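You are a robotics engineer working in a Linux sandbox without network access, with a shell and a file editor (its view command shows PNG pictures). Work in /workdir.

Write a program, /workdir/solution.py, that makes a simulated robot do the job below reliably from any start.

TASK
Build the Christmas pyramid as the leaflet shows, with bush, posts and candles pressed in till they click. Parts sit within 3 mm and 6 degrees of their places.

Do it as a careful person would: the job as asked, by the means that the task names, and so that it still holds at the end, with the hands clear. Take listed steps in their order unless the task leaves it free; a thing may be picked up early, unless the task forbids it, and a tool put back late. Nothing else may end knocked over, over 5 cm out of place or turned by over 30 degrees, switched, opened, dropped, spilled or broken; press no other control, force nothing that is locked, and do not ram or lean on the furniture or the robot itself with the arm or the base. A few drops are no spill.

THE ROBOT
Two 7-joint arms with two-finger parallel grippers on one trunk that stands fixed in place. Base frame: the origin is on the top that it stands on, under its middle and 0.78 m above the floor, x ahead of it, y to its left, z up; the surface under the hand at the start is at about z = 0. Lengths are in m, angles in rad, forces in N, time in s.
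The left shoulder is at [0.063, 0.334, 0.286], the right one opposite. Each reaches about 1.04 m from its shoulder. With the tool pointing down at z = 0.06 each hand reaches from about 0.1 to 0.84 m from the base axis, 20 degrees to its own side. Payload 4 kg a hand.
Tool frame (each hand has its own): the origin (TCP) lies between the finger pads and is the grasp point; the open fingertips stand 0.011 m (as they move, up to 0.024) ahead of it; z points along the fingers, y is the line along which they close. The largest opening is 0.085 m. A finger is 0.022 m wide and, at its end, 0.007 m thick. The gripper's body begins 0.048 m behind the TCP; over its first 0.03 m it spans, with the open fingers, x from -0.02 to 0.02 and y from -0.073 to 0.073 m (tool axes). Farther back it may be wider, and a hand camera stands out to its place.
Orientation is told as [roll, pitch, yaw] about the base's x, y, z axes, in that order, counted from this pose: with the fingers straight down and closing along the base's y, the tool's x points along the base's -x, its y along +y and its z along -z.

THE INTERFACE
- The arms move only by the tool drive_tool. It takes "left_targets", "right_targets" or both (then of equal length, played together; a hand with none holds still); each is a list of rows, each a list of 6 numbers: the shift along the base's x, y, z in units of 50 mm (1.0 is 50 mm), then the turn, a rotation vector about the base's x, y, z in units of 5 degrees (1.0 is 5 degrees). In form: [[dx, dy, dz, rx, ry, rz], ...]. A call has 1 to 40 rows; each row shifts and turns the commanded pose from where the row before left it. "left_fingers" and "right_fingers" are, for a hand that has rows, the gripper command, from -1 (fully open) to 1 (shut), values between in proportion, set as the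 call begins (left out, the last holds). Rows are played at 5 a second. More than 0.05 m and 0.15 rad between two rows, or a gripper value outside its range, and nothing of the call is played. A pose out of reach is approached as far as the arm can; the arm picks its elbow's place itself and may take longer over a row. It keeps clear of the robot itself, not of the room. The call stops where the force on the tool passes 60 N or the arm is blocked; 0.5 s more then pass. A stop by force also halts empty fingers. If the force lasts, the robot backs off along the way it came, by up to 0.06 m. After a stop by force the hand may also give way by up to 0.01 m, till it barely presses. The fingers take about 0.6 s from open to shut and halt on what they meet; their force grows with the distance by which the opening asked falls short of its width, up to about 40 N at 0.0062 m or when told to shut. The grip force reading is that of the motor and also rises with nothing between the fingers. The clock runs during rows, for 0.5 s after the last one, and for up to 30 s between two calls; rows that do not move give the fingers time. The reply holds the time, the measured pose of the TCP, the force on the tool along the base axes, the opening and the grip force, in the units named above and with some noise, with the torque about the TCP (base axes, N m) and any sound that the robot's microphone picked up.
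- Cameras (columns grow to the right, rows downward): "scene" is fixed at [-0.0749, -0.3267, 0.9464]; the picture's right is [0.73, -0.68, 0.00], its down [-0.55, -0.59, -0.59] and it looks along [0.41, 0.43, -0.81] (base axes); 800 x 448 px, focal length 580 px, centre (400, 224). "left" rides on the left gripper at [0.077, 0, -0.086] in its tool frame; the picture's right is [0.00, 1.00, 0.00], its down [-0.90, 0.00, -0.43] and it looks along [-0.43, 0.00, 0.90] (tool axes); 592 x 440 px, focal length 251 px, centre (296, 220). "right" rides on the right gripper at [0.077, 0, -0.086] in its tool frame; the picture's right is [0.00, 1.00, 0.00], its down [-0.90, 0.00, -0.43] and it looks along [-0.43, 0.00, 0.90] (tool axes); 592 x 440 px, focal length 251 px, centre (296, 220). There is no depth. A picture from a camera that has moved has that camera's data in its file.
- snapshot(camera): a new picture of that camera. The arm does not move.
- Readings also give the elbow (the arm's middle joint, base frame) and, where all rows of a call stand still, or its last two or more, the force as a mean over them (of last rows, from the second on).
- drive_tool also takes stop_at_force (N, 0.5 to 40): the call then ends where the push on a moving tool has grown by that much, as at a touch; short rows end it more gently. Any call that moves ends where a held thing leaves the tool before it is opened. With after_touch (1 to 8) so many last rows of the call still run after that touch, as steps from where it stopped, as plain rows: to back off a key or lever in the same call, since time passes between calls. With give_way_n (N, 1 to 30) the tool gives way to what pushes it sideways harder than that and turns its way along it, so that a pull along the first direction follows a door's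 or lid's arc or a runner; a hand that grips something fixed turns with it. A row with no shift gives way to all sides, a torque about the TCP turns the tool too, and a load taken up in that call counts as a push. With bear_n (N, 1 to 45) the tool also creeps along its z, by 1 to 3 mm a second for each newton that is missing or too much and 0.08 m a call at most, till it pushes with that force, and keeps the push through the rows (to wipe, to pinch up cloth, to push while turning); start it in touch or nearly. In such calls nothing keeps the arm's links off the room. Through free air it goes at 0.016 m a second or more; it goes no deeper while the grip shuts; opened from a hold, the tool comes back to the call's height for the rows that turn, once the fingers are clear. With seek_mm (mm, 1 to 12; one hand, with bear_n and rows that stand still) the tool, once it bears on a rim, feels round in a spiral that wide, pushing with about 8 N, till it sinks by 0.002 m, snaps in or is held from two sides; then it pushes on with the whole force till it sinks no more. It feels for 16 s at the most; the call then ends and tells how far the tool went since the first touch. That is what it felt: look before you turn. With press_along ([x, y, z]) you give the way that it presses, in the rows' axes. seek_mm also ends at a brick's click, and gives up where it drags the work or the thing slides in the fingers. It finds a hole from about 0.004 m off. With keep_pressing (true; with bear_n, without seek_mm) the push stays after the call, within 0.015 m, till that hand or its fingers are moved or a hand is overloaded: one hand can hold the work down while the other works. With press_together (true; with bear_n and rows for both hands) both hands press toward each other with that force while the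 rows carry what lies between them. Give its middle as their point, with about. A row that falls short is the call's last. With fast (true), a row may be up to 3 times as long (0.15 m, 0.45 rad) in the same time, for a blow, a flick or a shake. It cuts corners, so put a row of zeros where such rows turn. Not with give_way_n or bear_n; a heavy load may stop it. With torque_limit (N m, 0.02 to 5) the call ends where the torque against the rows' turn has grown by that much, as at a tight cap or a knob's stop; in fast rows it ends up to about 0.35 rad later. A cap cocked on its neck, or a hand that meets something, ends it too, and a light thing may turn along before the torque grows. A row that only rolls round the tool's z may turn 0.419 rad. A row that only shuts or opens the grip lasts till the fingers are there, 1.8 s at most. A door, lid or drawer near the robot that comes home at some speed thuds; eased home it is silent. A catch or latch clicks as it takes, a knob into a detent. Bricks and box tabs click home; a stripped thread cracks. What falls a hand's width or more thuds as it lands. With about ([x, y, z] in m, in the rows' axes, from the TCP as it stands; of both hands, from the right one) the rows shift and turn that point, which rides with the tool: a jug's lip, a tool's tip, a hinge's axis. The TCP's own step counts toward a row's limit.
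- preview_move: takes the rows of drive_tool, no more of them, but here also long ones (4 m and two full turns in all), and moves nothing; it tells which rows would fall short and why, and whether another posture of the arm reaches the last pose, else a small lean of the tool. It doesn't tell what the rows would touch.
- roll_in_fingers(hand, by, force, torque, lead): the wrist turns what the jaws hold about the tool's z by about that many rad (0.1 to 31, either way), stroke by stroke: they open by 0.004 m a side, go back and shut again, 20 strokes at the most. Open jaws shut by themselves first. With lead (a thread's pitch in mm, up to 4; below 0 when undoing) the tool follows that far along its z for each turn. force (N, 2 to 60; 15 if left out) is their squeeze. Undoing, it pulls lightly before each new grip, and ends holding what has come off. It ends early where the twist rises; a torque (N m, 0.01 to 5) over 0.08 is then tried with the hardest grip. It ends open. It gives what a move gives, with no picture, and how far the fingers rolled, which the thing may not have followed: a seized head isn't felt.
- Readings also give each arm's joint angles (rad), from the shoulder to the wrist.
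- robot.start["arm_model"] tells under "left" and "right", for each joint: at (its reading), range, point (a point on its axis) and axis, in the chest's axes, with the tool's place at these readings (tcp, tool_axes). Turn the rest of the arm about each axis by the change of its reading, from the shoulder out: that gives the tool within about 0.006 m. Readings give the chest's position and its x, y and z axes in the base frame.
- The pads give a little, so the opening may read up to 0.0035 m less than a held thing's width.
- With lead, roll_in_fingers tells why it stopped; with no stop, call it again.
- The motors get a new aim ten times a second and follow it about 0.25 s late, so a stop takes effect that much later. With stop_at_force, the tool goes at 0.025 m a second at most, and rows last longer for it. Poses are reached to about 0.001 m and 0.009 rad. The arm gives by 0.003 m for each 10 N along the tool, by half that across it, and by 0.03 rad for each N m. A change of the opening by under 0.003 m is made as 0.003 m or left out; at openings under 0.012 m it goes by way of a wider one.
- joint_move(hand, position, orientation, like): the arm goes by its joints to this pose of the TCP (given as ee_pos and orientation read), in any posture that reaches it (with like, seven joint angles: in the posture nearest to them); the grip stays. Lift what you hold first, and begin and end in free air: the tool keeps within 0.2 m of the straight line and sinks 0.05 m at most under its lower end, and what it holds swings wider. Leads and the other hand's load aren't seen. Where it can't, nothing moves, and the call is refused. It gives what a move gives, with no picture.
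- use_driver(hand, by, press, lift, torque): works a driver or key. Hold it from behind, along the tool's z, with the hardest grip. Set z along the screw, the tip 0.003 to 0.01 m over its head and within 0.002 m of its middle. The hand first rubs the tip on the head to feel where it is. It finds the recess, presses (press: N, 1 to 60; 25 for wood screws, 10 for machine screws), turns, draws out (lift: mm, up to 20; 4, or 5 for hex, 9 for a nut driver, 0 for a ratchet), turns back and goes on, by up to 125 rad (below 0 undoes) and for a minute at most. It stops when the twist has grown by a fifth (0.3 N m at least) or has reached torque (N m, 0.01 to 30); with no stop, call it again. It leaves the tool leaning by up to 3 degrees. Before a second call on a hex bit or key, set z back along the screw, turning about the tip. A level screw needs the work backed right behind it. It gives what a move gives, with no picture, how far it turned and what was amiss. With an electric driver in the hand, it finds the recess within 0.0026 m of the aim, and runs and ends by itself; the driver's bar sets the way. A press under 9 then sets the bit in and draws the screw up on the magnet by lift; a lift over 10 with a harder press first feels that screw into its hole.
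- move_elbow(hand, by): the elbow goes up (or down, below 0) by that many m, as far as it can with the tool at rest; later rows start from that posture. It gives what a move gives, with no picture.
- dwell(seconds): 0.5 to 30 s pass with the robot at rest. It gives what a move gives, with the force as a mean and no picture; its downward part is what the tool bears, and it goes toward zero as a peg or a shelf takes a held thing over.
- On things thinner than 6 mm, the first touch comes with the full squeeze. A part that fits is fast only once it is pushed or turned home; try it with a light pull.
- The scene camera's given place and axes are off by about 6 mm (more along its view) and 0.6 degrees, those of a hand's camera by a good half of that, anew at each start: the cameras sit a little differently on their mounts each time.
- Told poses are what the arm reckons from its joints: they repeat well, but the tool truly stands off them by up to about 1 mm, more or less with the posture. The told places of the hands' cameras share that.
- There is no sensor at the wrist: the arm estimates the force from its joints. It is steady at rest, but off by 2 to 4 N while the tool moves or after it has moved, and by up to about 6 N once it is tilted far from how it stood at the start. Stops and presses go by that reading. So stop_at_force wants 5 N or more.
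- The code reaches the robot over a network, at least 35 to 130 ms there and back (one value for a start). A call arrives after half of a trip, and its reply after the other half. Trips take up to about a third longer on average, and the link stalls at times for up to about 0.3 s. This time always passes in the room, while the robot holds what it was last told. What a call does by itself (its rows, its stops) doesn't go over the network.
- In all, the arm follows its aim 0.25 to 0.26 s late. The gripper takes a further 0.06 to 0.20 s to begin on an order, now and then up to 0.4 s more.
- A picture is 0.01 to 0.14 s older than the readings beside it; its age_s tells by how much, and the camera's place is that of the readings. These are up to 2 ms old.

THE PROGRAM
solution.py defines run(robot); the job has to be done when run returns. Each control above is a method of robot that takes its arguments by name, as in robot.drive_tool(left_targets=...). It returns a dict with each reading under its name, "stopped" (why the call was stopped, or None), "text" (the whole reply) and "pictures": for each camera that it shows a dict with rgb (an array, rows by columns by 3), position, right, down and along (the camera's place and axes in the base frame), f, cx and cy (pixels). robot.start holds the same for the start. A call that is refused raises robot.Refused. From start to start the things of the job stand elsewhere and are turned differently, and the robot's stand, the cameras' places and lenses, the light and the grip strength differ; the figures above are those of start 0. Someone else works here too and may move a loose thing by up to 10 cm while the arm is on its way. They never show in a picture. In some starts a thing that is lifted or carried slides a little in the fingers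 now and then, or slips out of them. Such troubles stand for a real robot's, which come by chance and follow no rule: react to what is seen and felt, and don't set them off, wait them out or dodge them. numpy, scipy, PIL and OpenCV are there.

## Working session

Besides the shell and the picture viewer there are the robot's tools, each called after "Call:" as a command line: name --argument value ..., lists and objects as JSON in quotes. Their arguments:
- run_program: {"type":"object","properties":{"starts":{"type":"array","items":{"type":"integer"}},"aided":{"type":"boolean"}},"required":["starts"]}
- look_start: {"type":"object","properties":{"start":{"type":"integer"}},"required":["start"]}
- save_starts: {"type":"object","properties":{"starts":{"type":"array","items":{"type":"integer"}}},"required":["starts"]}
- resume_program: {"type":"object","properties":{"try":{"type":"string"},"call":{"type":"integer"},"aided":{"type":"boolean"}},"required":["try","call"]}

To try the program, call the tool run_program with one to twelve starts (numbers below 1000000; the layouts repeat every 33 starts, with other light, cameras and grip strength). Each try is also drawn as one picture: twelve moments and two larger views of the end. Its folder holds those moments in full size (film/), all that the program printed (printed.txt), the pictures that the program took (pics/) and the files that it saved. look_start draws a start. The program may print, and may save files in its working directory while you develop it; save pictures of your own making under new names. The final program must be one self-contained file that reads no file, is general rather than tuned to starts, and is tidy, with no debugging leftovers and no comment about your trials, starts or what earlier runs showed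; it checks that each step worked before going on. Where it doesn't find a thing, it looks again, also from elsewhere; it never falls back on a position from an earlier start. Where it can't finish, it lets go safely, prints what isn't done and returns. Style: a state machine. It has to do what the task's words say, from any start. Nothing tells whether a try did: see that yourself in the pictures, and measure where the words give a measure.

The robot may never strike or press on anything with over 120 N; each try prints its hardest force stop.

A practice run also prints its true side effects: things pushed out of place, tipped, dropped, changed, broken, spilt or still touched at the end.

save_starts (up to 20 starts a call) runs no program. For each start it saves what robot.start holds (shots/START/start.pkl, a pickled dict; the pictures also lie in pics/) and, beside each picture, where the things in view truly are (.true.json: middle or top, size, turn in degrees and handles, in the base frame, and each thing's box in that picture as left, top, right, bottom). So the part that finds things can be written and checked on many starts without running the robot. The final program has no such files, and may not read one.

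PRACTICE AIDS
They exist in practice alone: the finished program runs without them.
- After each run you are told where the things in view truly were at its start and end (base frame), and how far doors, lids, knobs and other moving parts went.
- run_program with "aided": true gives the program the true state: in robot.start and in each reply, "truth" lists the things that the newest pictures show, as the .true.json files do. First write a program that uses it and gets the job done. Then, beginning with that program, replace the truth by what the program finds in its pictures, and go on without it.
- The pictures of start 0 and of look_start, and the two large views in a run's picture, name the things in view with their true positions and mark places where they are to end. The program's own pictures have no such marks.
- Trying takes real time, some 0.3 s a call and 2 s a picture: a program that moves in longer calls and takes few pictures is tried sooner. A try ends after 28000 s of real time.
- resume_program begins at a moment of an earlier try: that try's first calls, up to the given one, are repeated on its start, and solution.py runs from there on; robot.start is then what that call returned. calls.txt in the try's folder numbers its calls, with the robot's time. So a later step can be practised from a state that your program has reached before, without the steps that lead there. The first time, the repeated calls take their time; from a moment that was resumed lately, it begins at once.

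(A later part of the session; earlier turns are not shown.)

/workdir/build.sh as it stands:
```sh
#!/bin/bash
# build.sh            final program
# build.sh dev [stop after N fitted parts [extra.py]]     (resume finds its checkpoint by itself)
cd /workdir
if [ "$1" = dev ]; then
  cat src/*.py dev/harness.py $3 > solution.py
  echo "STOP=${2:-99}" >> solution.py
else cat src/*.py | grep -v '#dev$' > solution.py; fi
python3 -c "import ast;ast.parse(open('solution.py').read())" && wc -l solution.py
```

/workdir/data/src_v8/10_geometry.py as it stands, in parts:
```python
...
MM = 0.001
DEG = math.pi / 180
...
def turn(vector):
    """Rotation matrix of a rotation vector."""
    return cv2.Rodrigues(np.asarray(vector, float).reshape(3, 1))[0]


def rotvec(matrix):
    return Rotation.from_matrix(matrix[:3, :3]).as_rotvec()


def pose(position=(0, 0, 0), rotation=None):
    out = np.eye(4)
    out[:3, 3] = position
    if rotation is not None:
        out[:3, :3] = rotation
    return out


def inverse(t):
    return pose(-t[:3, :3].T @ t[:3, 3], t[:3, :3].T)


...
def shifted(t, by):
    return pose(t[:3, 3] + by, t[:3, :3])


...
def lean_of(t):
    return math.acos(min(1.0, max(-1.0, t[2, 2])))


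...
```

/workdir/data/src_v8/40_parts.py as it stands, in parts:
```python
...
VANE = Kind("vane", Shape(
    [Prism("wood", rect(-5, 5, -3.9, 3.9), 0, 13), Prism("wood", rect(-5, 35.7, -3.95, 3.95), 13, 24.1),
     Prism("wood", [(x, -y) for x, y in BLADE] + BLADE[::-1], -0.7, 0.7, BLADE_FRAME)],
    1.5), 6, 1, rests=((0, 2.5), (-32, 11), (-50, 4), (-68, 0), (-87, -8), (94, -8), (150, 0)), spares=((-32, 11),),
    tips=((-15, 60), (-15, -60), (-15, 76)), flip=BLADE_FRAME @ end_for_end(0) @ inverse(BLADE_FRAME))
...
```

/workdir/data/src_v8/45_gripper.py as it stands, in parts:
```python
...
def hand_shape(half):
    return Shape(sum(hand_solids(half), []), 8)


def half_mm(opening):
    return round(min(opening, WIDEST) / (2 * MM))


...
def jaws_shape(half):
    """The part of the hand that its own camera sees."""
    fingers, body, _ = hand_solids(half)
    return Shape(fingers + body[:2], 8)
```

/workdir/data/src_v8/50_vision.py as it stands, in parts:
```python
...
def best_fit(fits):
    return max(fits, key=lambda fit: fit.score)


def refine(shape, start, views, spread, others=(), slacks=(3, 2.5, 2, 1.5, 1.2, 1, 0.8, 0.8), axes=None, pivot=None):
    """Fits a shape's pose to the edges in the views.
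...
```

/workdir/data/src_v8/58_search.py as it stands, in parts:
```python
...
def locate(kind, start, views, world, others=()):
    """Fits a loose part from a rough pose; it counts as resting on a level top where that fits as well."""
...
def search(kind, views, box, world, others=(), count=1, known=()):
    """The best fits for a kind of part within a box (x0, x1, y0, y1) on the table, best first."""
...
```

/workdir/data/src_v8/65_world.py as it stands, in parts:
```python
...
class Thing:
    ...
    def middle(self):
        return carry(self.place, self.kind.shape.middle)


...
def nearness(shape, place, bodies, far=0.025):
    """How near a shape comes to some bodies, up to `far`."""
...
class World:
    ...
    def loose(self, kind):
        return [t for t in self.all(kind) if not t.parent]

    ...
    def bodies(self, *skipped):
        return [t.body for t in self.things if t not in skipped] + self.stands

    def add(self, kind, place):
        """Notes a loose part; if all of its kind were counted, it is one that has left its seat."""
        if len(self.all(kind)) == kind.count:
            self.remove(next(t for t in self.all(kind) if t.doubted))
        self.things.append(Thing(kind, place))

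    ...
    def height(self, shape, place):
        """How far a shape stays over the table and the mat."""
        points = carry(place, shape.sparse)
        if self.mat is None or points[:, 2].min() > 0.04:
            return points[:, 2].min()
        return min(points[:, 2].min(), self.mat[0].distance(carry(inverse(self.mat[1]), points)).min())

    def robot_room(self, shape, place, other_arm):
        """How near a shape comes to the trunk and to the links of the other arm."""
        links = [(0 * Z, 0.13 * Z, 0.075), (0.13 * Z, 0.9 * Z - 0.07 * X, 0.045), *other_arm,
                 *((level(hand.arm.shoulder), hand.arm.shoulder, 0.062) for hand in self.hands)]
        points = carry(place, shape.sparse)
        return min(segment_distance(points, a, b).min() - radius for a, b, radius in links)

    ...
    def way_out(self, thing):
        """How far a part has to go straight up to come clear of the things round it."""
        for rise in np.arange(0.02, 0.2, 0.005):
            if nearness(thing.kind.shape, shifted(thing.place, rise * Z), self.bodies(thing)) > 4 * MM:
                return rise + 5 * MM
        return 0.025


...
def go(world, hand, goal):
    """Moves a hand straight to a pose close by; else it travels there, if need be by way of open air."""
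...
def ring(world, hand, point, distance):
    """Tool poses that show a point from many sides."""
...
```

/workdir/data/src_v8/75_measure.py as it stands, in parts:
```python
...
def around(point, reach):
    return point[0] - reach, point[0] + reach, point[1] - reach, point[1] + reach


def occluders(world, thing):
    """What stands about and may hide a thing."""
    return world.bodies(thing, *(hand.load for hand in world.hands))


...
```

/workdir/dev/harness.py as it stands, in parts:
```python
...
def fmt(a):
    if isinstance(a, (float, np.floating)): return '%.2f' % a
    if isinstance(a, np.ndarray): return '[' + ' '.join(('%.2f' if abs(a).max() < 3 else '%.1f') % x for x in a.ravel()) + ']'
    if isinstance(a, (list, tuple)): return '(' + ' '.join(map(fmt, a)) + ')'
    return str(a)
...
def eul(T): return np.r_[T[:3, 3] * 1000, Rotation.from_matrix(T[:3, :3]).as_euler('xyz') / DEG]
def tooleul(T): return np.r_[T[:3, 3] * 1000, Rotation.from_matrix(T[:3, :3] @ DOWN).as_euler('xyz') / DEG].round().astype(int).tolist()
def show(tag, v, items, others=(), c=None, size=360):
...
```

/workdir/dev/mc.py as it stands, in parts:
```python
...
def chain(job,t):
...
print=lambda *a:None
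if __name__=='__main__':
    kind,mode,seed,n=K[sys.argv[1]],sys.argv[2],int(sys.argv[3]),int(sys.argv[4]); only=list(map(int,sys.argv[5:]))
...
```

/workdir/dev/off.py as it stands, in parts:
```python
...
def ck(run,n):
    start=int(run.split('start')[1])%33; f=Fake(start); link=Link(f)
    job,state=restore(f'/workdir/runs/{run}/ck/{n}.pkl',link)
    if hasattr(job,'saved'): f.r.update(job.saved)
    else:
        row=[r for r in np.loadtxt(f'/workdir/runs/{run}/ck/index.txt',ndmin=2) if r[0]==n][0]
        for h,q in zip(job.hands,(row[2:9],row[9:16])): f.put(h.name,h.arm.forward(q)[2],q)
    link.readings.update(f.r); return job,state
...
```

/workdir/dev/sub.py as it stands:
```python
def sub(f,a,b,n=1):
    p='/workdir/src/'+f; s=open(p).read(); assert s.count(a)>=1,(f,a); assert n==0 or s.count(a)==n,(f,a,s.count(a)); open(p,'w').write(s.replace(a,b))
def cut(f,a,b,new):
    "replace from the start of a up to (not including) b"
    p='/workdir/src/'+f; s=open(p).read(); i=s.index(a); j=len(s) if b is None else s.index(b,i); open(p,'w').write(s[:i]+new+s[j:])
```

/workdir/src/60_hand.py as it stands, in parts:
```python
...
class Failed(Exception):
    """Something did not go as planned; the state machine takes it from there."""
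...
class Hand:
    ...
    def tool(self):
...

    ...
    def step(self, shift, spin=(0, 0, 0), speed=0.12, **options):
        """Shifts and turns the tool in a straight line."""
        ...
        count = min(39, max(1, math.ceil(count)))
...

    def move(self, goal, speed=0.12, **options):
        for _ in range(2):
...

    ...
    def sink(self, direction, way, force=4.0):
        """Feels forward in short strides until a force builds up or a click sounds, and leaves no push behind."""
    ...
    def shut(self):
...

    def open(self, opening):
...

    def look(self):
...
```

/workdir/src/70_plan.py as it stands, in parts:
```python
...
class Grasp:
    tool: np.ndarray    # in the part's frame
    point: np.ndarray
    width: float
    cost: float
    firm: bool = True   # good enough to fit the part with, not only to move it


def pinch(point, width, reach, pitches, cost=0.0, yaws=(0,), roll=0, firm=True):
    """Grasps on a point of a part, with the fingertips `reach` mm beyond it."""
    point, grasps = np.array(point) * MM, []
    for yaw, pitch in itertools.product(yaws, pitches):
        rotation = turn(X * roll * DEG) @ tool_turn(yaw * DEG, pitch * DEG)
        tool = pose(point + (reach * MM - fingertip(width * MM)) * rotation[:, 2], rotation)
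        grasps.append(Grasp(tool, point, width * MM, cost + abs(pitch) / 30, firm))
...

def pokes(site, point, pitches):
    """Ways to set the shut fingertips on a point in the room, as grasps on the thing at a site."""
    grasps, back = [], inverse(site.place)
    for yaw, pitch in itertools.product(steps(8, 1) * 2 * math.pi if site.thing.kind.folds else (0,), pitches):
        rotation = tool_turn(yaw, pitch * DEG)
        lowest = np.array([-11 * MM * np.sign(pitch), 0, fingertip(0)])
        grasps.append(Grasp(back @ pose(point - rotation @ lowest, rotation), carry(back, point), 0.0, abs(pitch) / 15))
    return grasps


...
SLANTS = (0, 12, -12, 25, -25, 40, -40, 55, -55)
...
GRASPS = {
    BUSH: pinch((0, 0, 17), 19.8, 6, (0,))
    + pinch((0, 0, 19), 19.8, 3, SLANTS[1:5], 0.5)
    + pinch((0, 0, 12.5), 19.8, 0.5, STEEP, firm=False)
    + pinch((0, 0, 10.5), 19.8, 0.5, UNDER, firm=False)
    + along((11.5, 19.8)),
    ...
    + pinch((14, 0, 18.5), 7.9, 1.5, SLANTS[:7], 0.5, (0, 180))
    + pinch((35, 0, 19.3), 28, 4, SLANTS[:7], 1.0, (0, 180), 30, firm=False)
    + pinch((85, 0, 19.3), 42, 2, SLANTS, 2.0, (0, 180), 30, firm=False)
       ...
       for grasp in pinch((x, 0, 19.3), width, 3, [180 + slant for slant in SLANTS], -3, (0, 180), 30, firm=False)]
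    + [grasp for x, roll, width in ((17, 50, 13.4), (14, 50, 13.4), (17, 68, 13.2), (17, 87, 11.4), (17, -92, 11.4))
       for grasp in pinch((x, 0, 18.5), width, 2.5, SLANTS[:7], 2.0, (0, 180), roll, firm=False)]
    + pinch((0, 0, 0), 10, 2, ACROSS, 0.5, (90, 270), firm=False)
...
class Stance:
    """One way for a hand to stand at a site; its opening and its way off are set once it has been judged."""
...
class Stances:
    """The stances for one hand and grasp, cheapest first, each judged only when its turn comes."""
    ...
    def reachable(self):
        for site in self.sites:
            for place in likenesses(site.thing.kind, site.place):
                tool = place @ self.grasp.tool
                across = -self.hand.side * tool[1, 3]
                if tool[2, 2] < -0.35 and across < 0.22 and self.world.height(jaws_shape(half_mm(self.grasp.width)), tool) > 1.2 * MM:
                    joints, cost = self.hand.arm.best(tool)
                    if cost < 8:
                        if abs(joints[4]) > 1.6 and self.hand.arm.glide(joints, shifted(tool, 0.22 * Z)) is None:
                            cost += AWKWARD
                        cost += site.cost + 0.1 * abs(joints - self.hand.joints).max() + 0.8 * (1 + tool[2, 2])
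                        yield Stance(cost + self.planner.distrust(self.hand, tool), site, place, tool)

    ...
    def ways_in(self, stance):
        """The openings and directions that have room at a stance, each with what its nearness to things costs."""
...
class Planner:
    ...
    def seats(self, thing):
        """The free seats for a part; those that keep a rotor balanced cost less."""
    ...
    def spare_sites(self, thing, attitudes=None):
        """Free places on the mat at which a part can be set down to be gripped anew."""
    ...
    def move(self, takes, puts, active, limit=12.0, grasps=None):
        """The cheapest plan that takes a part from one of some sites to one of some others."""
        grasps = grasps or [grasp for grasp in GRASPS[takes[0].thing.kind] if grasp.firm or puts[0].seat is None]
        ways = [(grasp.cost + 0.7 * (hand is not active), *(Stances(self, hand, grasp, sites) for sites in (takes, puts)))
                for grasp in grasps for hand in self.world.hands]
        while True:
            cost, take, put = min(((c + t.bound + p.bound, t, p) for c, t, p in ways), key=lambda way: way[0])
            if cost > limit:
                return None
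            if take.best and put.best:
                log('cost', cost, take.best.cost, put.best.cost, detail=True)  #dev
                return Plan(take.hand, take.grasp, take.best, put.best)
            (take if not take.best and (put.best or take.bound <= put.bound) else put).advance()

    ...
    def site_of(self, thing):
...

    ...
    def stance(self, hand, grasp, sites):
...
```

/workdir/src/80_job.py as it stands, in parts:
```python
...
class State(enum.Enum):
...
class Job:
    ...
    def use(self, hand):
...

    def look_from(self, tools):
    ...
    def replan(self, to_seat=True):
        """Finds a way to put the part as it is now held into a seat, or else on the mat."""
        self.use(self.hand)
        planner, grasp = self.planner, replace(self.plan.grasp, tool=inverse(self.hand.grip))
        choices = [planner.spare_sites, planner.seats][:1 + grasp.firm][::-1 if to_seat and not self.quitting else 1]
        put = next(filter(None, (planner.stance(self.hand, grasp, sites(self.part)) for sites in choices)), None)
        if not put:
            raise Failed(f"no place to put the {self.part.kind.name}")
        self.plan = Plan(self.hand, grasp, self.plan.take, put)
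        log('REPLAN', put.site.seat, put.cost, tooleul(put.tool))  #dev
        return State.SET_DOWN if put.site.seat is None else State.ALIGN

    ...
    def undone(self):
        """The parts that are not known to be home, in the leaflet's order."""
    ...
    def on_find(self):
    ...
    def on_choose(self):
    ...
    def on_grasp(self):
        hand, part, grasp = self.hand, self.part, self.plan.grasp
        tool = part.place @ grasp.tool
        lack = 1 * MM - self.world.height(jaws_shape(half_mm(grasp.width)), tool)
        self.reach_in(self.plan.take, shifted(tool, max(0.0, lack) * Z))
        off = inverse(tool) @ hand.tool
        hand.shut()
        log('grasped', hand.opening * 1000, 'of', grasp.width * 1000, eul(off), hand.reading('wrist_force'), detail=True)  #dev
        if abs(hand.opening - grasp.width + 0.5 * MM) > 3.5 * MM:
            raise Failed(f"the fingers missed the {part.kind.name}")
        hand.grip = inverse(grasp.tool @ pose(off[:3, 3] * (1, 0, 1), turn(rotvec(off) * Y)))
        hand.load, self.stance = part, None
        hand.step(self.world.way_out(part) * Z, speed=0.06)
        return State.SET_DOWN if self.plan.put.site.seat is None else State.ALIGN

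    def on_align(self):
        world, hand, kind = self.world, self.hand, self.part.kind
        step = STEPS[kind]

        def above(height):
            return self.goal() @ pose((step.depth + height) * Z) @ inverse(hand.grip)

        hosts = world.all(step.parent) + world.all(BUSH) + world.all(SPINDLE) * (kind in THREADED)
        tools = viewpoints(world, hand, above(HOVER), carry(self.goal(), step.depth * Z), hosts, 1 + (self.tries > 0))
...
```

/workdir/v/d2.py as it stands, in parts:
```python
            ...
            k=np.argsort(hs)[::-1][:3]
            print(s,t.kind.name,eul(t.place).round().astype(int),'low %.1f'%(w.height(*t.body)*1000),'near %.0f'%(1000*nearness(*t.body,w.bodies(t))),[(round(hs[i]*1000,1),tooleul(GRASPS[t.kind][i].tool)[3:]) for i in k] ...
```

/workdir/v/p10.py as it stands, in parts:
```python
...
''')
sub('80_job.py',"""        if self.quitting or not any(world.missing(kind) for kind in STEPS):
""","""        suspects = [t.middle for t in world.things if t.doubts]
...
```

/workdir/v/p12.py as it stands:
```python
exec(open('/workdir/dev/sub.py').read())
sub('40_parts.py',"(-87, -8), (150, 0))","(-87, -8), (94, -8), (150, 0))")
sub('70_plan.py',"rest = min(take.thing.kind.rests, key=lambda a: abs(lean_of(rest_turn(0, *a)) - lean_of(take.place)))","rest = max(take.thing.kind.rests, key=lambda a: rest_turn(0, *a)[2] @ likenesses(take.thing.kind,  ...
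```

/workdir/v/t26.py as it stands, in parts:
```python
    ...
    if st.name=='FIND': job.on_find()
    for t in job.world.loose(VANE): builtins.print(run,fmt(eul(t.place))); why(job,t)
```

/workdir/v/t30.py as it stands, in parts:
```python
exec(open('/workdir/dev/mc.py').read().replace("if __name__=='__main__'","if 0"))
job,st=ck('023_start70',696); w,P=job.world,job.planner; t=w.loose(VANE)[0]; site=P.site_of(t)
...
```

```bash
cd /workdir && cat > dev/pinchx.py <<'E'
TRIALS=[]
exec(open('/workdir/dev/trials.py').read())
def experiment(job,state):
    P=builtins.print; w=job.world; rng=np.random.default_rng(SEED)
    if state is State.FIND: job.on_find()
    h=job.hands[0]; job.use(h)
    t=min(w.loose(VANE),key=lambda t:math.dist(t.middle[:2],SPOT))
    def measure():
        views=job.look_from(ring(w,h,t.middle,0.2)[::3])
        f=locate(VANE,t.place,views,w,occluders(w,t))
        if f.score<.6: f=best_fit([f,*search(VANE,views,around(t.middle,.08),w,occluders(w,t))])
        t.place=f.place; return f.score
    measure()
    for x,z,roll,reach,pitch,opening in TRIALS:
        e=eul(t.place)
        if abs(e[3]+32)>8: P('not in rest',e); break
        gs=pinch((x,0,z),12,reach,(pitch,),0,(0,),roll)+pinch((x,0,z),12,reach,(-pitch,),0,(180,),roll)
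        g=min(gs,key=lambda g:h.arm.best(t.place@g.tool)[1])
        h.open(opening*MM); tool=t.place@g.tool
        go(w,h,shifted(tool,0.05*Z+0.04*X)); v=[h.look()]; go(w,h,shifted(tool,0.05*Z)); v.append(h.look())
        f=locate(VANE,t.place,v,w,occluders(w,t)); t.place=f.place; noise=rng.normal(0,.7,3)*MM; tool=shifted(t.place@g.tool,noise)
        low=w.height(jaws_shape(half_mm(opening*MM)),tool)
        try:
            h.move(shifted(tool,-0.03*tool[:3,2])); h.move(tool,0.05,stop_at_force=12)
        except Failed as e: P('blocked',e)
        h.shut(); o1=h.opening; r=h.step(0.04*Z,speed=.06); o2=h.opening
        h.step(0.05*X); h.step(-0.05*X); o3=h.opening; v=h.look(); show('held',v,[(VANE.shape,h.tool@inverse(g.tool))])
        tr=min([q for q in job.link.readings.get('truth') or [] if 'vane' in q['name']],key=lambda q:math.dist(q['centre'],h.tool[:3,3]),default=None)
        flat=pinch((x,0,z),12,reach,(pitch,),0,(0,),0)+pinch((x,0,z),12,reach,(-pitch,),0,(180,),0); fg=flat[gs.index(g)]
        fits=[refine(VANE.shape,h.tool@inverse(q.tool),[v],[3*MM]*3+[8*DEG]*3,[]) for q in (g,fg)]
        P((x,z,roll,reach,pitch,opening),'noise',fmt(noise*1000),'low %.1f'%(low*1000),'open %.1f %.1f %.1f'%(o1*1000,o2*1000,o3*1000),'tilt',tr and tr['tilt'],'as-is %.2f flat %.2f'%(fits[0].score,fits[1].score),fmt(eul(fg.tool@inverse(h.tool)@fits[1].place)) if o3<.0095 else '')
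        if o3>.002:
            best=best_fit(fits).place; grip=inverse(h.tool)@best
            goal=shifted(t.place,0.012*Z)@inverse(grip)
            h.move(shifted(goal,.02*Z)); h.move(goal); h.sink(-Z,0.011,force=3)
        h.open(opening*MM); h.step(0.05*Z)
        measure()
E
cat > dev/trials.py <<'E'
SEED=1; SPOT=(0.365,0.382)
TRIALS=[(17,18.5,50,2.5,0,23),(17,18.5,50,5,0,29),(14,18.5,20,4,0,24),(14,18.5,20,1.5,0,20),(10,18.5,25,5,0,30),(10,15,32,7,0,32),(17,18.5,32,6,0,24),(17,18.5,32,3,0,22),(14,18.5,20,4,20,24),(14,18.5,20,4,-20,24)]
E
./build.sh dev 99 dev/pinchx.py; grep -m3 -n -e '-- ' runs/025_start48/log.txt
```

```text
2712 solution.py
4:51/92 ~-- FIND cpu 5 real 105
46:60/134 ~-- ALIGN cpu 60 real 434
52:67/144 ~-- INSERT cpu 61 real 453
```

Call:
resume_program --try "025_start48" --call 51 --aided true

```text
start 48: the program ran to its end; ended at 588 s after 257 calls; force stops 0; side effects: none; picture: runs/026_start48/film.png
truly, at the start (base frame, m): pyramid foot middle [0.36, -0.08, 0.025], turned -90.0 degrees; steel spindle middle [0.47, -0.33, 0.097], turned -90.0 degrees; white turntable middle [0.527, -0.421, 0.02], turned 3.0 degrees; turned spruce middle [0.375, -0.235, 0.038], turned -75.0 degrees; turned spruce middle [0.429, -0.239, 0.038], turned 93.0 degrees; turned spruce middle [0.2, -0.368, 0.038], turned -148.0 degrees; cross beam middle [0.162, -0.13, 0.015], turned -39.0 degrees; red hub middle [0.402, 0.079, 0.027], turned -101.0 degrees; wooden vane middle [0.365, 0.382, 0.007], turned -115.0 degrees; wooden vane middle [0.253, 0.216, 0.022], turned -90.0 degrees; wooden vane middle [0.253, 0.15, 0.022], turned -90.0 degrees; wooden vane middle [0.185, 0.386, 0.007], turned 62.0 degrees; wooden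 vane middle [0.413, 0.216, 0.022], turned -90.0 degrees; wooden vane middle [0.413, 0.15, 0.022], turned -90.0 degrees; brass bush middle [0.343, 0.098, 0.021], turned 163.0 degrees; turned post middle [0.47, -0.21, 0.083], turned -90.0 degrees
truly, at the end (base frame, m): pyramid foot middle [0.36, -0.08, 0.025], turned -90.0 degrees; steel spindle middle [0.47, -0.33, 0.097], turned -90.0 degrees; white turntable middle [0.527, -0.421, 0.02], turned 3.0 degrees; turned spruce middle [0.375, -0.235, 0.038], turned -75.0 degrees; turned spruce middle [0.429, -0.239, 0.038], turned 93.0 degrees; turned spruce middle [0.2, -0.368, 0.038], turned -148.0 degrees; cross beam middle [0.162, -0.13, 0.015], turned -39.0 degrees; red hub middle [0.402, 0.079, 0.027], turned -101.0 degrees; wooden vane middle [0.36, 0.384, 0.007], turned -114.0 degrees; wooden vane middle [0.253, 0.216, 0.022], turned -90.0 degrees; wooden vane middle [0.253, 0.15, 0.022], turned -90.0 degrees; wooden vane middle [0.185, 0.386, 0.007], turned 62.0 degrees; wooden vane middle [0.413, 0.216, 0.022], turned -90.0 degrees; wooden vane middle [0.413, 0.15, 0.022], turned -90.0 degrees; brass bush middle [0.343, 0.098, 0.021], turned 163.0 degrees; turned post middle [0.47, -0.21, 0.083], turned -90.0 degrees
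(17, 18.5, 50, 2.5, 0, 23) noise [0.24 0.58 0.23] low 3.6 open 14.1 14.1 14.1 tilt 30 as-is 0.65 flat 0.12 
(17, 18.5, 50, 5, 0, 29) noise [-0.91 0.63 0.31] low 1.7 open 14.1 14.1 14.1 tilt 31 as-is 0.63 flat 0.09 
(14, 18.5, 20, 4, 0, 24) noise [-0.38 0.41 0.26] low 6.8 open 8.0 8.0 8.0 tilt 12 as-is 0.76 flat 0.81 [2.83 0.34 -1.79 1.07 -2.41 -0.86]
(14, 18.5, 20, 1.5, 0, 20) noise [0.21 0.02 0.38] low 7.8 open 8.0 8.0 8.0 tilt 12 as-is 0.76 flat 0.76 [0.60 -0.23 -0.42 0.72 -2.08 -0.85]
(10, 18.5, 25, 5, 0, 30) noise [-0.52 -0.11 -0.34] low 6.5 open 8.0 8.0 8.0 tilt 8 as-is 0.41 flat 0.77 [1.7 -0.3 -0.0 0.8 -4.1 -0.5]
(10, 15, 32, 7, 0, 32) noise [0.42 0.03 -0.20] low 3.6 open 8.0 8.0 8.0 tilt 5 as-is 0.60 flat 0.83 [0.2 -0.4 -0.0 -1.1 -4.5 0.2]
(17, 18.5, 32, 6, 0, 24) noise [-0.55 -0.18 0.01] low 5.9 open 8.0 8.0 8.0 tilt 5 as-is 0.84 flat 0.85 [2.3 0.1 1.2 -0.3 -4.8 0.2]
(17, 18.5, 32, 3, 0, 22) noise [-0.19 0.91 0.70] low 9.6 open 9.6 8.0 8.0 tilt 6 as-is 0.67 flat 0.85 [1.37 -0.98 -2.41 -2.51 -1.79 0.03]
(14, 18.5, 20, 4, 20, 24) noise [-1.90 -1.32 -0.12] low 2.1 open 8.0 8.0 8.0 tilt 13 as-is 0.81 flat 0.78 [1.58 -0.21 0.77 -0.42 -1.50 0.02]
(14, 18.5, 20, 4, -20, 24) noise [-0.30 0.15 0.15] low 4.1 open 8.0 8.0 8.0 tilt 13 as-is 0.73 flat 0.76 [0.01 -0.02 1.98 0.50 -1.79 -0.46]
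```

```bash
cd /workdir && cat > dev/trials.py <<'E'
SEED=2; SPOT=(0.365,0.382)
TRIALS=[(14,18.5,32,4,0,22),(14,18.5,32,2.5,0,20),(14,18.5,32,1.5,0,20),(14,18.5,40,4,0,22),(14,18.5,40,2.5,0,22),(14,18.5,45,4,0,22),(14,18.5,32,2.5,25,22),(14,18.5,32,2.5,-25,22),(14,18.5,32,1.5,40,22),(14,18.5,32,1.5,-40,22),(14,18.5,32,2.5,12,22),(14,18.5,32,2.5,-12,22),(10,18.5,32,2.5,0,22),(10,18.5,40,2.5,0,24),(10,18.5,50,2.5,0,28),(14,18.5,32,2.5,0,20)]
E
./build.sh dev 99 dev/pinchx.py
```

```text
2712 solution.py
```

Call:
resume_program --try "025_start48" --call 51 --aided true

```text
start 48: the program ran to its end; ended at 457 s after 186 calls; force stops 0; side effects: none; picture: runs/027_start48/film.png
truly, at the start (base frame, m): pyramid foot middle [0.36, -0.08, 0.025], turned -90.0 degrees; steel spindle middle [0.47, -0.33, 0.097], turned -90.0 degrees; white turntable middle [0.527, -0.421, 0.02], turned 3.0 degrees; turned spruce middle [0.375, -0.235, 0.038], turned -75.0 degrees; turned spruce middle [0.429, -0.239, 0.038], turned 93.0 degrees; turned spruce middle [0.2, -0.368, 0.038], turned -148.0 degrees; cross beam middle [0.162, -0.13, 0.015], turned -39.0 degrees; red hub middle [0.402, 0.079, 0.027], turned -101.0 degrees; wooden vane middle [0.365, 0.382, 0.007], turned -115.0 degrees; wooden vane middle [0.253, 0.216, 0.022], turned -90.0 degrees; wooden vane middle [0.253, 0.15, 0.022], turned -90.0 degrees; wooden vane middle [0.185, 0.386, 0.007], turned 62.0 degrees; wooden vane middle [0.413, 0.216, 0.022], turned -90.0 degrees; wooden vane middle [0.413, 0.15, 0.022], turned -90.0 degrees; brass bush middle [0.343, 0.098, 0.021], turned 163.0 degrees; turned post middle [0.47, -0.21, 0.083], turned -90.0 degrees
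truly, at the end (base frame, m): pyramid foot middle [0.36, -0.08, 0.025], turned -90.0 degrees; steel spindle middle [0.47, -0.33, 0.097], turned -90.0 degrees; white turntable middle [0.527, -0.421, 0.02], turned 3.0 degrees; turned spruce middle [0.375, -0.235, 0.038], turned -75.0 degrees; turned spruce middle [0.429, -0.239, 0.038], turned 93.0 degrees; turned spruce middle [0.2, -0.368, 0.038], turned -148.0 degrees; cross beam middle [0.162, -0.13, 0.015], turned -39.0 degrees; red hub middle [0.402, 0.079, 0.027], turned -101.0 degrees; wooden vane middle [0.364, 0.385, 0.007], turned -112.0 degrees; wooden vane middle [0.253, 0.216, 0.022], turned -90.0 degrees; wooden vane middle [0.253, 0.15, 0.022], turned -90.0 degrees; wooden vane middle [0.185, 0.386, 0.007], turned 62.0 degrees; wooden vane middle [0.413, 0.216, 0.022], turned -90.0 degrees; wooden vane middle [0.413, 0.15, 0.022], turned -90.0 degrees; brass bush middle [0.343, 0.098, 0.021], turned 163.0 degrees; turned post middle [0.47, -0.21, 0.083], turned -90.0 degrees
(14, 18.5, 32, 4, 0, 22) noise [0.13 -0.37 -0.29] low 8.1 open 8.0 8.0 8.0 tilt 5 as-is 0.83 flat 0.83 [0.8 0.1 -0.0 -0.3 -4.7 -0.0]
(14, 18.5, 32, 2.5, 0, 20) noise [-1.71 1.26 0.80] low 10.3 open 8.0 8.0 8.0 tilt 4 as-is 0.65 flat 0.78 [5.4 0.7 -0.3 1.3 -5.9 -0.3]
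(14, 18.5, 32, 1.5, 0, 20) noise [-0.23 0.54 0.20] low 10.9 open 8.0 8.0 8.0 tilt 5 as-is 0.56 flat 0.82 [0.4 0.0 0.4 0.2 -4.1 -0.1]
(14, 18.5, 40, 4, 0, 22) noise [-0.39 0.68 -0.22] low 5.5 open 10.4 8.0 8.0 tilt 8 as-is 0.64 flat 0.83 [2.3 -0.8 -2.2 -2.3 -4.2 -0.0]
(14, 18.5, 40, 2.5, 0, 22) noise [-0.23 -0.55 0.32] low 7.7 open 8.0 8.0 8.0 tilt 10 as-is 0.65 flat 0.79 [1.5 1.0 -1.3 1.5 -6.1 -0.4]
(14, 18.5, 45, 4, 0, 22) noise [-0.07 0.38 -0.43] low 3.8 open 11.2 8.0 8.0 tilt 16 as-is 0.13 flat 0.63 [1.62 -0.06 -2.15 0.96 0.50 0.06]
(14, 18.5, 32, 2.5, 25, 22) noise [0.09 -0.62 0.59] low 6.7 open 8.0 8.0 8.0 tilt 5 as-is 0.87 flat 0.87 [3.0 0.3 0.9 0.5 -3.9 -0.2]
cpu 53 real 368
```

```bash
cd /workdir && tail -3 runs/027_start48/log.txt | cut -c1-200; cat > dev/trials.py <<'E'
SEED=3; SPOT=(0.185,0.386)
TRIALS=[(14,18.5,32,2.5,12,22),(14,18.5,32,2.5,-12,22),(10,18.5,32,2.5,0,22),(10,18.5,40,2.5,0,24),(10,18.5,50,2.5,0,28),(14,18.5,32,2.5,-25,22),(14,18.5,32,1.5,40,22),(14,18.5,32,1.5,-40,22),(14,18.5,45,2.5,0,24),(8,18.5,45,4,0,30),(8,18.5,55,2.5,0,32)]
E
python3 - <<'E'
s=open('/workdir/dev/pinchx.py').read()
s=s.replace("        go(w,h,shifted(tool,0.05*Z+0.04*X)); v=[h.look()]; go(w,h,shifted(tool,0.05*Z)); v.append(h.look())","        try: go(w,h,shifted(tool,0.05*Z+0.04*X)); v=[h.look()]; go(w,h,shifted(tool,0.05*Z)); v.append(h.look())\n        except Failed as e: P('skip',pitch,e); continue")
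open('/workdir/dev/pinchx.py','w').write(s)
E
sed -i 's/SPOT=(0.185,0.386)/SPOT=(0.365,0.382)/' dev/trials.py; ./build.sh dev 99 dev/pinchx.py
```

```text
    raise NoWay(f"the {hand.name} hand has no clear way")
<run_path>.NoWay: the left hand has no clear way

2713 solution.py
```

Call:
resume_program --try "025_start48" --call 51 --aided true

```text
start 48: the program ran to its end; ended at 558 s after 233 calls; force stops 0; side effects: none; picture: runs/028_start48/film.png
truly, at the start (base frame, m): pyramid foot middle [0.36, -0.08, 0.025], turned -90.0 degrees; steel spindle middle [0.47, -0.33, 0.097], turned -90.0 degrees; white turntable middle [0.527, -0.421, 0.02], turned 3.0 degrees; turned spruce middle [0.375, -0.235, 0.038], turned -75.0 degrees; turned spruce middle [0.429, -0.239, 0.038], turned 93.0 degrees; turned spruce middle [0.2, -0.368, 0.038], turned -148.0 degrees; cross beam middle [0.162, -0.13, 0.015], turned -39.0 degrees; red hub middle [0.402, 0.079, 0.027], turned -101.0 degrees; wooden vane middle [0.365, 0.382, 0.007], turned -115.0 degrees; wooden vane middle [0.253, 0.216, 0.022], turned -90.0 degrees; wooden vane middle [0.253, 0.15, 0.022], turned -90.0 degrees; wooden vane middle [0.185, 0.386, 0.007], turned 62.0 degrees; wooden vane middle [0.413, 0.216, 0.022], turned -90.0 degrees; wooden vane middle [0.413, 0.15, 0.022], turned -90.0 degrees; brass bush middle [0.343, 0.098, 0.021], turned 163.0 degrees; turned post middle [0.47, -0.21, 0.083], turned -90.0 degrees
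truly, at the end (base frame, m): pyramid foot middle [0.36, -0.08, 0.025], turned -90.0 degrees; steel spindle middle [0.47, -0.33, 0.097], turned -90.0 degrees; white turntable middle [0.527, -0.421, 0.02], turned 3.0 degrees; turned spruce middle [0.375, -0.235, 0.038], turned -75.0 degrees; turned spruce middle [0.429, -0.239, 0.038], turned 93.0 degrees; turned spruce middle [0.2, -0.368, 0.038], turned -148.0 degrees; cross beam middle [0.162, -0.13, 0.015], turned -39.0 degrees; red hub middle [0.402, 0.079, 0.027], turned -101.0 degrees; wooden vane middle [0.365, 0.384, 0.007], turned -100.0 degrees; wooden vane middle [0.253, 0.216, 0.022], turned -90.0 degrees; wooden vane middle [0.253, 0.15, 0.022], turned -90.0 degrees; wooden vane middle [0.185, 0.386, 0.007], turned 62.0 degrees; wooden vane middle [0.413, 0.216, 0.022], turned -90.0 degrees; wooden vane middle [0.413, 0.15, 0.022], turned -90.0 degrees; brass bush middle [0.343, 0.098, 0.021], turned 163.0 degrees; turned post middle [0.47, -0.21, 0.083], turned -90.0 degrees
(14, 18.5, 32, 2.5, 12, 22) noise [1.43 -1.79 0.29] low 8.1 open 8.0 8.0 8.0 tilt 5 as-is 0.83 flat 0.83 [-0.7 -0.1 -0.1 -0.5 -3.3 -0.1]
(14, 18.5, 32, 2.5, -12, 22) noise [-0.40 -0.32 -0.15] low 10.9 open 8.0 8.0 8.0 tilt 5 as-is 0.18 flat 0.82 [2.2 -0.2 0.5 0.6 -4.8 -0.1]
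(10, 18.5, 32, 2.5, 0, 22) noise [-1.41 -0.16 -0.61] low 10.0 open 8.0 8.0 8.0 tilt 5 as-is 0.70 flat 0.82 [1.9 0.2 0.6 0.3 -4.0 0.0]
(10, 18.5, 40, 2.5, 0, 24) noise [2.33 0.16 -0.25] low 8.0 open 10.4 8.0 8.0 tilt 10 as-is 0.62 flat 0.81 [-1.0 -0.8 -4.6 -1.9 -1.8 -0.1]
(10, 18.5, 50, 2.5, 0, 28) noise [-0.20 -0.47 -0.74] low 4.7 open 8.0 8.0 8.0 tilt 21 as-is 0.08 flat 0.61 [-0.7 0.4 1.6 1.8 5.4 0.4]
skip -25 the left hand has no clear way
(14, 18.5, 32, 1.5, 40, 22) noise [-0.27 0.34 -0.17] low 4.9 open 8.0 8.0 8.0 tilt 5 as-is 0.14 flat 0.80 [6.8 -0.3 -2.4 -0.1 -4.6 0.0]
skip -40 the left hand has no clear way
(14, 18.5, 45, 2.5, 0, 24) noise [0.67 -0.14 0.02] low 4.4 open 14.1 8.0 8.0 tilt 15 as-is 0.13 flat 0.67 [3.4 -0.1 -2.5 0.9 -5.4 -0.3]
(8, 18.5, 45, 4, 0, 30) noise [1.08 0.38 -0.35] low 3.9 open 11.5 8.3 8.3 tilt 18 as-is 0.12 flat 0.54 [-0.5 0.5 -0.2 4.3 5.4 0.3]
(8, 18.5, 55, 2.5, 0, 32) noise [-0.13 0.38 1.35] low 3.6 open 0.0 0.0 0.0 tilt 33 as-is 0.16 flat 0.29 [2.9 -2.0 -5.4 -3.5 -6.5 0.9]
```

```bash
cd /workdir && python3 - <<'E'
exec(open('dev/sub.py').read())
sub('70_plan.py','''    firm: bool = True   # good enough to fit the part with, not only to move it

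''','''    firm: bool = True   # good enough to fit the part with, not only to move it
    turns_into: object = None

    @property
    def held(self):
        """The grasp as it is once the fingers have shut."""
        return self.turns_into or self

''')
sub('70_plan.py','''def pokes(site''','''def righting(roll, reach, cost):
    """Grasps that meet a fallen vane's stem aslant; it rolls upright between the fingers, and its blade rises a little."""
    point, pitches = (14, 0, 18.5), SLANTS[:7]
    return [replace(aslant, turns_into=upright) for yaw, way in ((0, 1), (180, -1))
            for aslant, upright in zip(pinch(point, 13, reach, pitches, cost, (yaw,), roll, firm=False),
                                       pinch(point, 7.9, reach, np.add(pitches, way * roll / 8), cost, (yaw,)))]


def pokes(site''')
sub('70_plan.py','''    + pinch((35, 0, 19.3), 28, 4,''','''    + righting(18, 4, 0.6) + righting(32, 4, 0.8) + righting(32, 2, 1.2) + righting(44, 2.5, 2.0)
    + pinch((35, 0, 19.3), 28, 4,''')
sub('70_plan.py','''    + [grasp for x, roll, width in ((17, 50, 13.4), (14, 50, 13.4), (17, 68, 13.2), (17, 87, 11.4), (17, -92, 11.4))
       for grasp in pinch((x, 0, 18.5), width, 2.5, SLANTS[:7], 2.0, (0, 180), roll, firm=False)]''','''    + [grasp for roll, width in ((70, 12.6), (87, 11.4), (-92, 11.4))
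       for grasp in pinch((17, 0, 18.5), width, 2.5, SLANTS[:7], 2.0, (0, 180), roll, firm=False)]''')
sub('70_plan.py','''                across = -self.hand.side * tool[1, 3]
''','''                across = -self.hand.side * tool[1, 3]
                if self.grasp.turns_into and lean_of(place) < 20 * DEG:
                    continue
''')
sub('70_plan.py','''if grasp.firm or puts[0].seat is None]
        ways = [(grasp.cost + 0.7 * (hand is not active), *(Stances(self, hand, grasp, sites) for sites in (takes, puts)))
''','''if grasp.held.firm or puts[0].seat is None]
        ways = [(grasp.cost + 0.7 * (hand is not active), Stances(self, hand, grasp, takes), Stances(self, hand, grasp.held, puts))
''')
cut('80_job.py','''        if abs(hand.opening - grasp.width + 0.5 * MM) > 3.5 * MM:''','''    def on_align''','''        if not grasp.held.width - 4 * MM < hand.opening < grasp.width + 3 * MM:
            raise Failed(f"the fingers missed the {part.kind.name}")
        miss = pose(off[:3, 3] * (1, 0, 1), turn(rotvec(off) * Y))
        hand.load, hand.grip, self.plan.grasp, self.stance = part, inverse(grasp.held.tool @ miss), grasp.held, None
        hand.step(self.world.way_out(part) * Z, speed=0.06)
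        if grasp.turns_into and hand.opening > grasp.held.width + 2.5 * MM:
            hand.grip, self.plan.grasp = inverse(grasp.tool @ miss), grasp
            return self.replan()
        return State.SET_DOWN if self.plan.put.site.seat is None else State.ALIGN

''')
sub('80_job.py',"replace(self.plan.grasp, tool=inverse(self.hand.grip))","replace(self.plan.grasp, tool=inverse(self.hand.grip), turns_into=None)")
E
./build.sh dev; cat > v/t31.py <<'E'
exec(open('/workdir/dev/mc.py').read().replace("if __name__=='__main__'","if 0"))
for a in sys.argv[1:]:
    run,n=a.split(':'); job,st=ck(run,int(n))
    if st.name=='FIND': job.on_find()
    kind=job.undone()[0]; t=job.world.loose(kind)[0]; e=eul(t.place); t0=time.process_time(); job.on_choose(); p=job.plan
    builtins.print(a,fmt(e),p and (p.hand.name,tooleul(p.grasp.tool),p.grasp.width,round(p.take.cost,1)),chain(job,t),'%.1f'%(time.process_time()-t0))
E
python3 v/t31.py 023_start70:696 025_start48:733 025_start48:776 025_start53:338 025_start53:353 $(grep -B3 "PLAN vane left seat None" runs/025_start56/log.txt | grep -m1 CHOOSE | sed 's/\/.*//; s/^/025_start56:/')
sed -i 's/for t in job.world.loose(VANE):/for t in job.world.loose(job.undone()[0]):/' v/t26.py; python3 v/t26.py 025_start53:338 025_start48:776
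```

```text
2695 solution.py
023_start70:696 [134.4 270.8 6.3 -42.7 6.3 23.5] None ['DEAD'] 5.6
025_start48:733 [230.3 365.2 1.7 -31.5 9.8 146.5] ('left', [1, -8, 32, 39, -33, -24], 0.013000000000000001, np.float64(0.3)) ['move', 'fit'] 3.0
025_start53 [104.0 235.3 6.0 -0.2 3.6 -170.8]
{('left', 'ik'): 32, ('right', 'across'): 32} []
foot 0.44 5.60 [360.3 -78.9 9.0 0.0 0.1 0.0]
flip? vane 3 -123.63 -53.51
flip? vane 3 121.69 51.97
flip? vane 3 121.12 51.97
flip? vane 3 -124.25 -52.02
flip? vane 3 121.34 51.97
flip? vane 1 37.51 58.43
flip? vane 1 52.89 66.04
flip? vane 3 49.28 52.95
flip? vane 1 -54.56 -47.54
flip? vane 2 -34.64 -33.29
flip? vane 3 42.89 50.48
flip? vane 1 -48.76 -52.74
flip? vane 1 -54.49 -56.85
flip? vane 3 60.64 64.34
found vane (0.79 0.42) ((177 331 19 133 -1 137))
025_start48 [177.3 331.3 18.6 133.2 -0.9 137.3]
{('left', 'table'): 78, ('left', 'things'): 1, ('left', 'ik'): 6, ('left', 'ways'): 1, ('right', 'table'): 78, ('right', 'across'): 10} [('l', 0, 22, 0, -90, 90, 0, 0.0), ('l', 0, 22, 0, -90, -90, 0, 0.2)]Traceback (most recent call last):
  File "/workdir/v/t31.py", line 4, in <module>
    if st.name=='FIND': job.on_find()
                        ~~~~~~~~~~~^^
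  File "solution.py", line 2317, in on_find
    review_fitted(world, self.views)
    ~~~~~~~~~~~~~^^^^^^^^^^^^^^^^^^^
  File "solution.py", line 1985, in review_fitted
    track_foot(world, views)
    ~~~~~~~~~~^^^^^^^^^^^^^^
  File "solution.py", line 1891, in track_foot
    fit = refine(FOOT.shape, foot.place, views, spread, occluders(world, foot))
  File "solution.py", line 719, in refine
    offset, likely, share, gradient = view.match(points, tangents @ place[:3, :3].T, slack)
                                      ~~~~~~~~~~^^^^^^^^^^^^^^^^^^^^^^^^^^^^^^^^^^^^^^^^^^^
  File "solution.py", line 681, in match
    offsets, strengths = self.edges_near(pixels, normals, math.ceil(2.5 * slack))
                         ~~~~~~~~~~~~~~~^^^^^^^^^^^^^^^^^^^^^^^^^^^^^^^^^^^^^^^^^
  File "solution.py", line 665, in edges_near
    before, level, after = (sample(self.tints, line + k * side) / np.float32(32) for k in (-1, 0, 1))
    ^^^^^^^^^^^^^^^^^^^^
  File "solution.py", line 665, in <genexpr>
    before, level, after = (sample(self.tints, line + k * side) / np.float32(32) for k in (-1, 0, 1))
                            ~~~~~~^^^^^^^^^^^^^^^^^^^^^^^^^^^^^
TypeError: sample() missing 2 required positional arguments: 'mode' and 'rng'
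/workdir/v/t26.py:26: UserWarning: Gimbal lock detected. Setting third angle to zero since it is not possible to uniquely determine all angles.
  for t in job.world.loose(job.undone()[0]): builtins.print(run,fmt(eul(t.place))); why(job,t)
```

```bash
cd /workdir && sed -i 's/\bsample(/draw_case(/g' dev/mc.py && cat > v/t30.py <<'E'
exec(open('/workdir/dev/mc.py').read().replace("if __name__=='__main__'","if 0"))
job,st=ck('023_start70',696); w,P=job.world,job.planner; t=w.loose(VANE)[0]; site=P.site_of(t)
G=[(x,roll,reach,p,y,pinch((x,0,18.5),13,reach,(p,),0,(y,),roll)[0]) for x in (8,11,14) for roll in (18,32,38,44) for reach in (1.5,2.5,4) for p in (0,12,25,-25,32,-32,40,-40,50,-50) for y in (0,180)]
h=job.hands[0]
for *a,g in G:
    tool=t.place@g.tool
    if tool[2,2]>=-.35 or w.height(jaws_shape(half_mm(g.width)),tool)<=1.2*MM: continue
    q,c=h.arm.best(tool); sh=hand_shape(half_mm(g.width)); L=h.other.parked_links
    if c>8 or w.robot_room(sh,tool,L)<0.004 or nearness(sh,tool,w.bodies(t))<.0015: continue
    S=Stances(P,h,g,[site]); stn=Stance(c,site,t.place,tool); o=g.width+.006; so=hand_shape(half_mm(o))
    builtins.print(a,'c %.1f h %.1f thing %.1f part %.1f'%(c,1000*w.height(so,tool),1000*nearness(so,tool,w.bodies(t)),1000*nearness(so,tool,[t.body])),len(list(S.ways_in(stn))))
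E
python3 v/t30.py | awk '$NF>0 || NR%6==0' | head -50
```

```text
[8, 18, 2.5, -40, 180] c 0.0 h 2.9 thing 23.0 part 3.3 0
[8, 32, 1.5, -32, 180] c 0.9 h 5.6 thing 21.7 part 3.7 0
[8, 32, 2.5, 40, 0] c 0.1 h 6.3 thing 17.7 part 3.7 0
[8, 32, 4, -40, 180] c 0.0 h 5.3 thing 17.7 part 2.9 0
[8, 38, 1.5, 50, 0] c 0.2 h 7.4 thing 9.3 part 0.8 0
[8, 38, 2.5, -50, 180] c 0.0 h -3.3 thing 9.4 part 0.8 0
[8, 44, 1.5, 32, 0] c 0.6 h 6.5 thing 18.0 part 3.3 0
[8, 44, 2.5, 32, 0] c 0.7 h 7.0 thing 18.0 part 3.0 0
[8, 44, 4, 32, 0] c 0.7 h 7.9 thing 18.0 part 1.5 0
[11, 18, 1.5, -32, 180] c 0.6 h 4.1 thing 23.5 part 2.9 0
[11, 18, 2.5, 50, 0] c 0.0 h 1.8 thing 15.0 part -1.1 0
[11, 32, 1.5, -32, 180] c 0.8 h 5.1 thing 19.2 part 3.7 0
[11, 32, 1.5, 50, 0] c 0.2 h 5.3 thing 10.2 part -0.3 1
[11, 32, 2.5, 40, 0] c 0.1 h 4.5 thing 15.4 part 2.3 0
[11, 32, 4, -40, 180] c 0.0 h 4.9 thing 15.4 part 2.3 0
[11, 38, 1.5, 50, 0] c 0.2 h 5.8 thing 7.9 part -0.5 4
[11, 38, 2.5, 50, 0] c 0.2 h 6.5 thing 7.9 part -0.5 4
[11, 38, 2.5, -50, 180] c 0.0 h -3.7 thing 7.9 part -0.5 0
[11, 44, 1.5, 32, 0] c 0.5 h 3.7 thing 15.5 part 2.8 0
[11, 44, 1.5, 40, 0] c 0.2 h 4.8 thing 10.9 part 0.9 1
[11, 44, 1.5, -40, 180] c 0.0 h 4.8 thing 10.9 part 0.9 1
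[11, 44, 1.5, 50, 0] c 0.3 h 5.8 thing 5.6 part -0.5 4
[11, 44, 2.5, 32, 0] c 0.6 h 4.3 thing 15.5 part 2.8 0
[11, 44, 2.5, 40, 0] c 0.2 h 5.5 thing 10.9 part 0.9 1
[11, 44, 2.5, -40, 180] c 0.0 h 5.5 thing 10.9 part 0.9 1
[11, 44, 2.5, 50, 0] c 0.2 h 5.2 thing 5.6 part -0.5 4
[11, 44, 4, 32, 0] c 0.6 h 5.2 thing 15.5 part 2.8 0
[11, 44, 4, 50, 0] c 0.2 h 4.4 thing 5.6 part -0.5 4
[14, 18, 1.5, -32, 180] c 0.5 h 3.8 thing 21.6 part 0.4 1
[14, 18, 1.5, 40, 0] c 0.0 h 2.9 thing 18.6 part -1.1 1
[14, 18, 1.5, -40, 180] c 0.0 h 2.9 thing 18.6 part -1.1 1
[14, 18, 2.5, -32, 180] c 0.5 h 3.1 thing 21.6 part 0.4 1
[14, 18, 2.5, 40, 0] c 0.0 h 2.2 thing 18.6 part -1.1 0
[14, 18, 4, -32, 180] c 0.6 h 2.0 thing 21.1 part 0.4 1
[14, 18, 4, 50, 0] c 0.0 h 0.7 thing 13.1 part -1.3 0
[14, 32, 1.5, -32, 180] c 0.6 h 3.4 thing 17.8 part 1.5 1
[14, 32, 1.5, 40, 0] c 0.1 h 3.8 thing 14.0 part -0.0 1
[14, 32, 1.5, -40, 180] c 0.0 h 3.8 thing 14.0 part -0.0 1
[14, 32, 1.5, 50, 0] c 0.2 h 2.8 thing 8.3 part -1.6 1
[14, 32, 1.5, -50, 180] c 0.0 h -5.6 thing 8.3 part -1.6 0
[14, 32, 2.5, -32, 180] c 0.7 h 3.7 thing 17.8 part 1.5 1
[14, 32, 2.5, 40, 0] c 0.1 h 3.1 thing 14.0 part -0.0 1
[14, 32, 2.5, -40, 180] c 0.0 h 3.1 thing 14.0 part -0.0 1
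[14, 32, 2.5, 50, 0] c 0.2 h 3.3 thing 8.3 part -1.6 1
[14, 32, 4, -32, 180] c 0.7 h 2.8 thing 17.4 part 1.5 1
[14, 32, 4, 40, 0] c 0.1 h 2.6 thing 14.0 part -0.0 1
[14, 32, 4, -40, 180] c 0.0 h 2.6 thing 14.0 part -0.0 1
[14, 32, 4, 50, 0] c 0.2 h 3.9 thing 8.3 part -1.6 1
[14, 38, 1.5, -32, 180] c 0.5 h 2.9 thing 16.1 part 0.9 1
[14, 38, 1.5, 40, 0] c 0.2 h 1.9 thing 12.0 part -0.5 1
```

```bash
cd /workdir && cat > v/t33.py <<'E'
exec(open('/workdir/dev/mc.py').read().replace("if __name__=='__main__'","if 0"))
run,n=sys.argv[1].split(':'); job,st=ck(run,int(n))
if st.name=='FIND': job.on_find()
w,P=job.world,job.planner; t=w.loose(job.undone()[0])[0]; site=P.site_of(t); sp=P.spare_sites(t); seats=P.seats(t)
builtins.print(len(sp),'spare sites')
for g in GRASPS[t.kind]:
  for h in job.hands:
    s=P.stance(h,g,[site])
    if s:
        a,b=P.stance(h,g.held,seats),P.stance(h,g.held,sp)
        builtins.print(h.name,tooleul(g.tool),g.width,'%.1f take %.1f'%(g.cost,s.cost),'seat',a and round(a.cost,1),'spare',b and round(b.cost,1))
E
python3 v/t33.py 023_start70:696 2>/dev/null
```

```text
40 spare sites
left [27, -8, 32, 39, 33, 24] 0.013000000000000001 2.1 take 2.2 seat None spare None
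left [27, -8, 32, -39, -33, -156] 0.013000000000000001 2.1 take 1.8 seat None spare None
left [28, -9, 33, 39, 33, 24] 0.013000000000000001 2.5 take 2.2 seat None spare None
left [28, -9, 33, -39, -33, -156] 0.013000000000000001 2.5 take 1.8 seat None spare None
left [28, -12, 31, 52, 28, 30] 0.013000000000000001 3.3 take 2.2 seat None spare None
left [28, -12, 31, -52, -28, -150] 0.013000000000000001 3.3 take 2.1 seat None spare None
```

```bash
cd /workdir && cat > v/t34.py <<'E'
exec(open('/workdir/dev/mc.py').read().replace("if __name__=='__main__'","if 0"))
job,st=ck('023_start70',696); w,P=job.world,job.planner; t=w.loose(VANE)[0]; site=P.site_of(t); sp=P.spare_sites(t); seats=P.seats(t); h=job.hands[0]
for x in (9,11,12.5,14):
 for roll in (25,32,44):
  for p in (25,32,40,48,55):
   for y,way in ((0,1),(180,-1)):
    g=pinch((x,0,18.5),13,2.5,(p*way,),0,(y,),roll)[0]; s=P.stance(h,g,[site])
    if s:
      out=[]
      for dp in (0,4):
        f=pinch((x,0,18.5),7.9,2.5,((p+dp)*way,),0,(y,))[0]; a,b=P.stance(h,f,seats),P.stance(h,f,sp); out+=[a and round(a.cost,1),b and round(b.cost,1)]
      builtins.print(x,roll,p,y,'take %.1f'%s.cost,fmt(out))
E
python3 v/t34.py 2>/dev/null
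```

```text
9 44 55 0 take 3.9 (None None None None)
11 25 55 0 take 2.5 (None None None None)
11 32 55 0 take 3.1 (None None None None)
11 44 40 0 take 2.0 (None None None None)
11 44 40 180 take 1.9 (None None None None)
11 44 48 0 take 2.9 (None None None None)
11 44 48 180 take 2.7 (None None None None)
11 44 55 0 take 4.3 (None None None None)
12.5 25 48 0 take 2.3 (None None None None)
12.5 25 55 0 take 2.6 (None None None None)
12.5 32 40 0 take 2.2 (None None None None)
12.5 32 40 180 take 1.8 (None None None None)
12.5 32 48 0 take 2.4 (None None None None)
12.5 32 55 0 take 3.2 (None None None None)
12.5 44 32 0 take 2.4 (None None None None)
12.5 44 32 180 take 2.3 (None None None None)
12.5 44 40 0 take 2.0 (None None None None)
12.5 44 40 180 take 1.9 (None None None None)
12.5 44 48 0 take 2.8 (None None None None)
12.5 44 48 180 take 2.7 (None None None None)
14 25 32 180 take 2.4 (None None None None)
14 25 40 0 take 2.2 (None None None None)
14 25 40 180 take 1.8 (None None None None)
14 25 48 0 take 2.2 (None None None None)
14 25 55 0 take 2.7 (None None None None)
14 32 32 180 take 2.4 (None None None None)
14 32 40 0 take 2.2 (None None None None)
14 32 40 180 take 1.8 (None None None None)
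14 32 48 0 take 2.4 (None None None None)
14 32 55 0 take 3.4 (None None None None)
14 44 40 0 take 2.2 (None None None None)
14 44 40 180 take 2.1 (None None None None)
14 44 48 0 take 3.0 (None None None None)
14 44 48 180 take 2.9 (None None None None)
```

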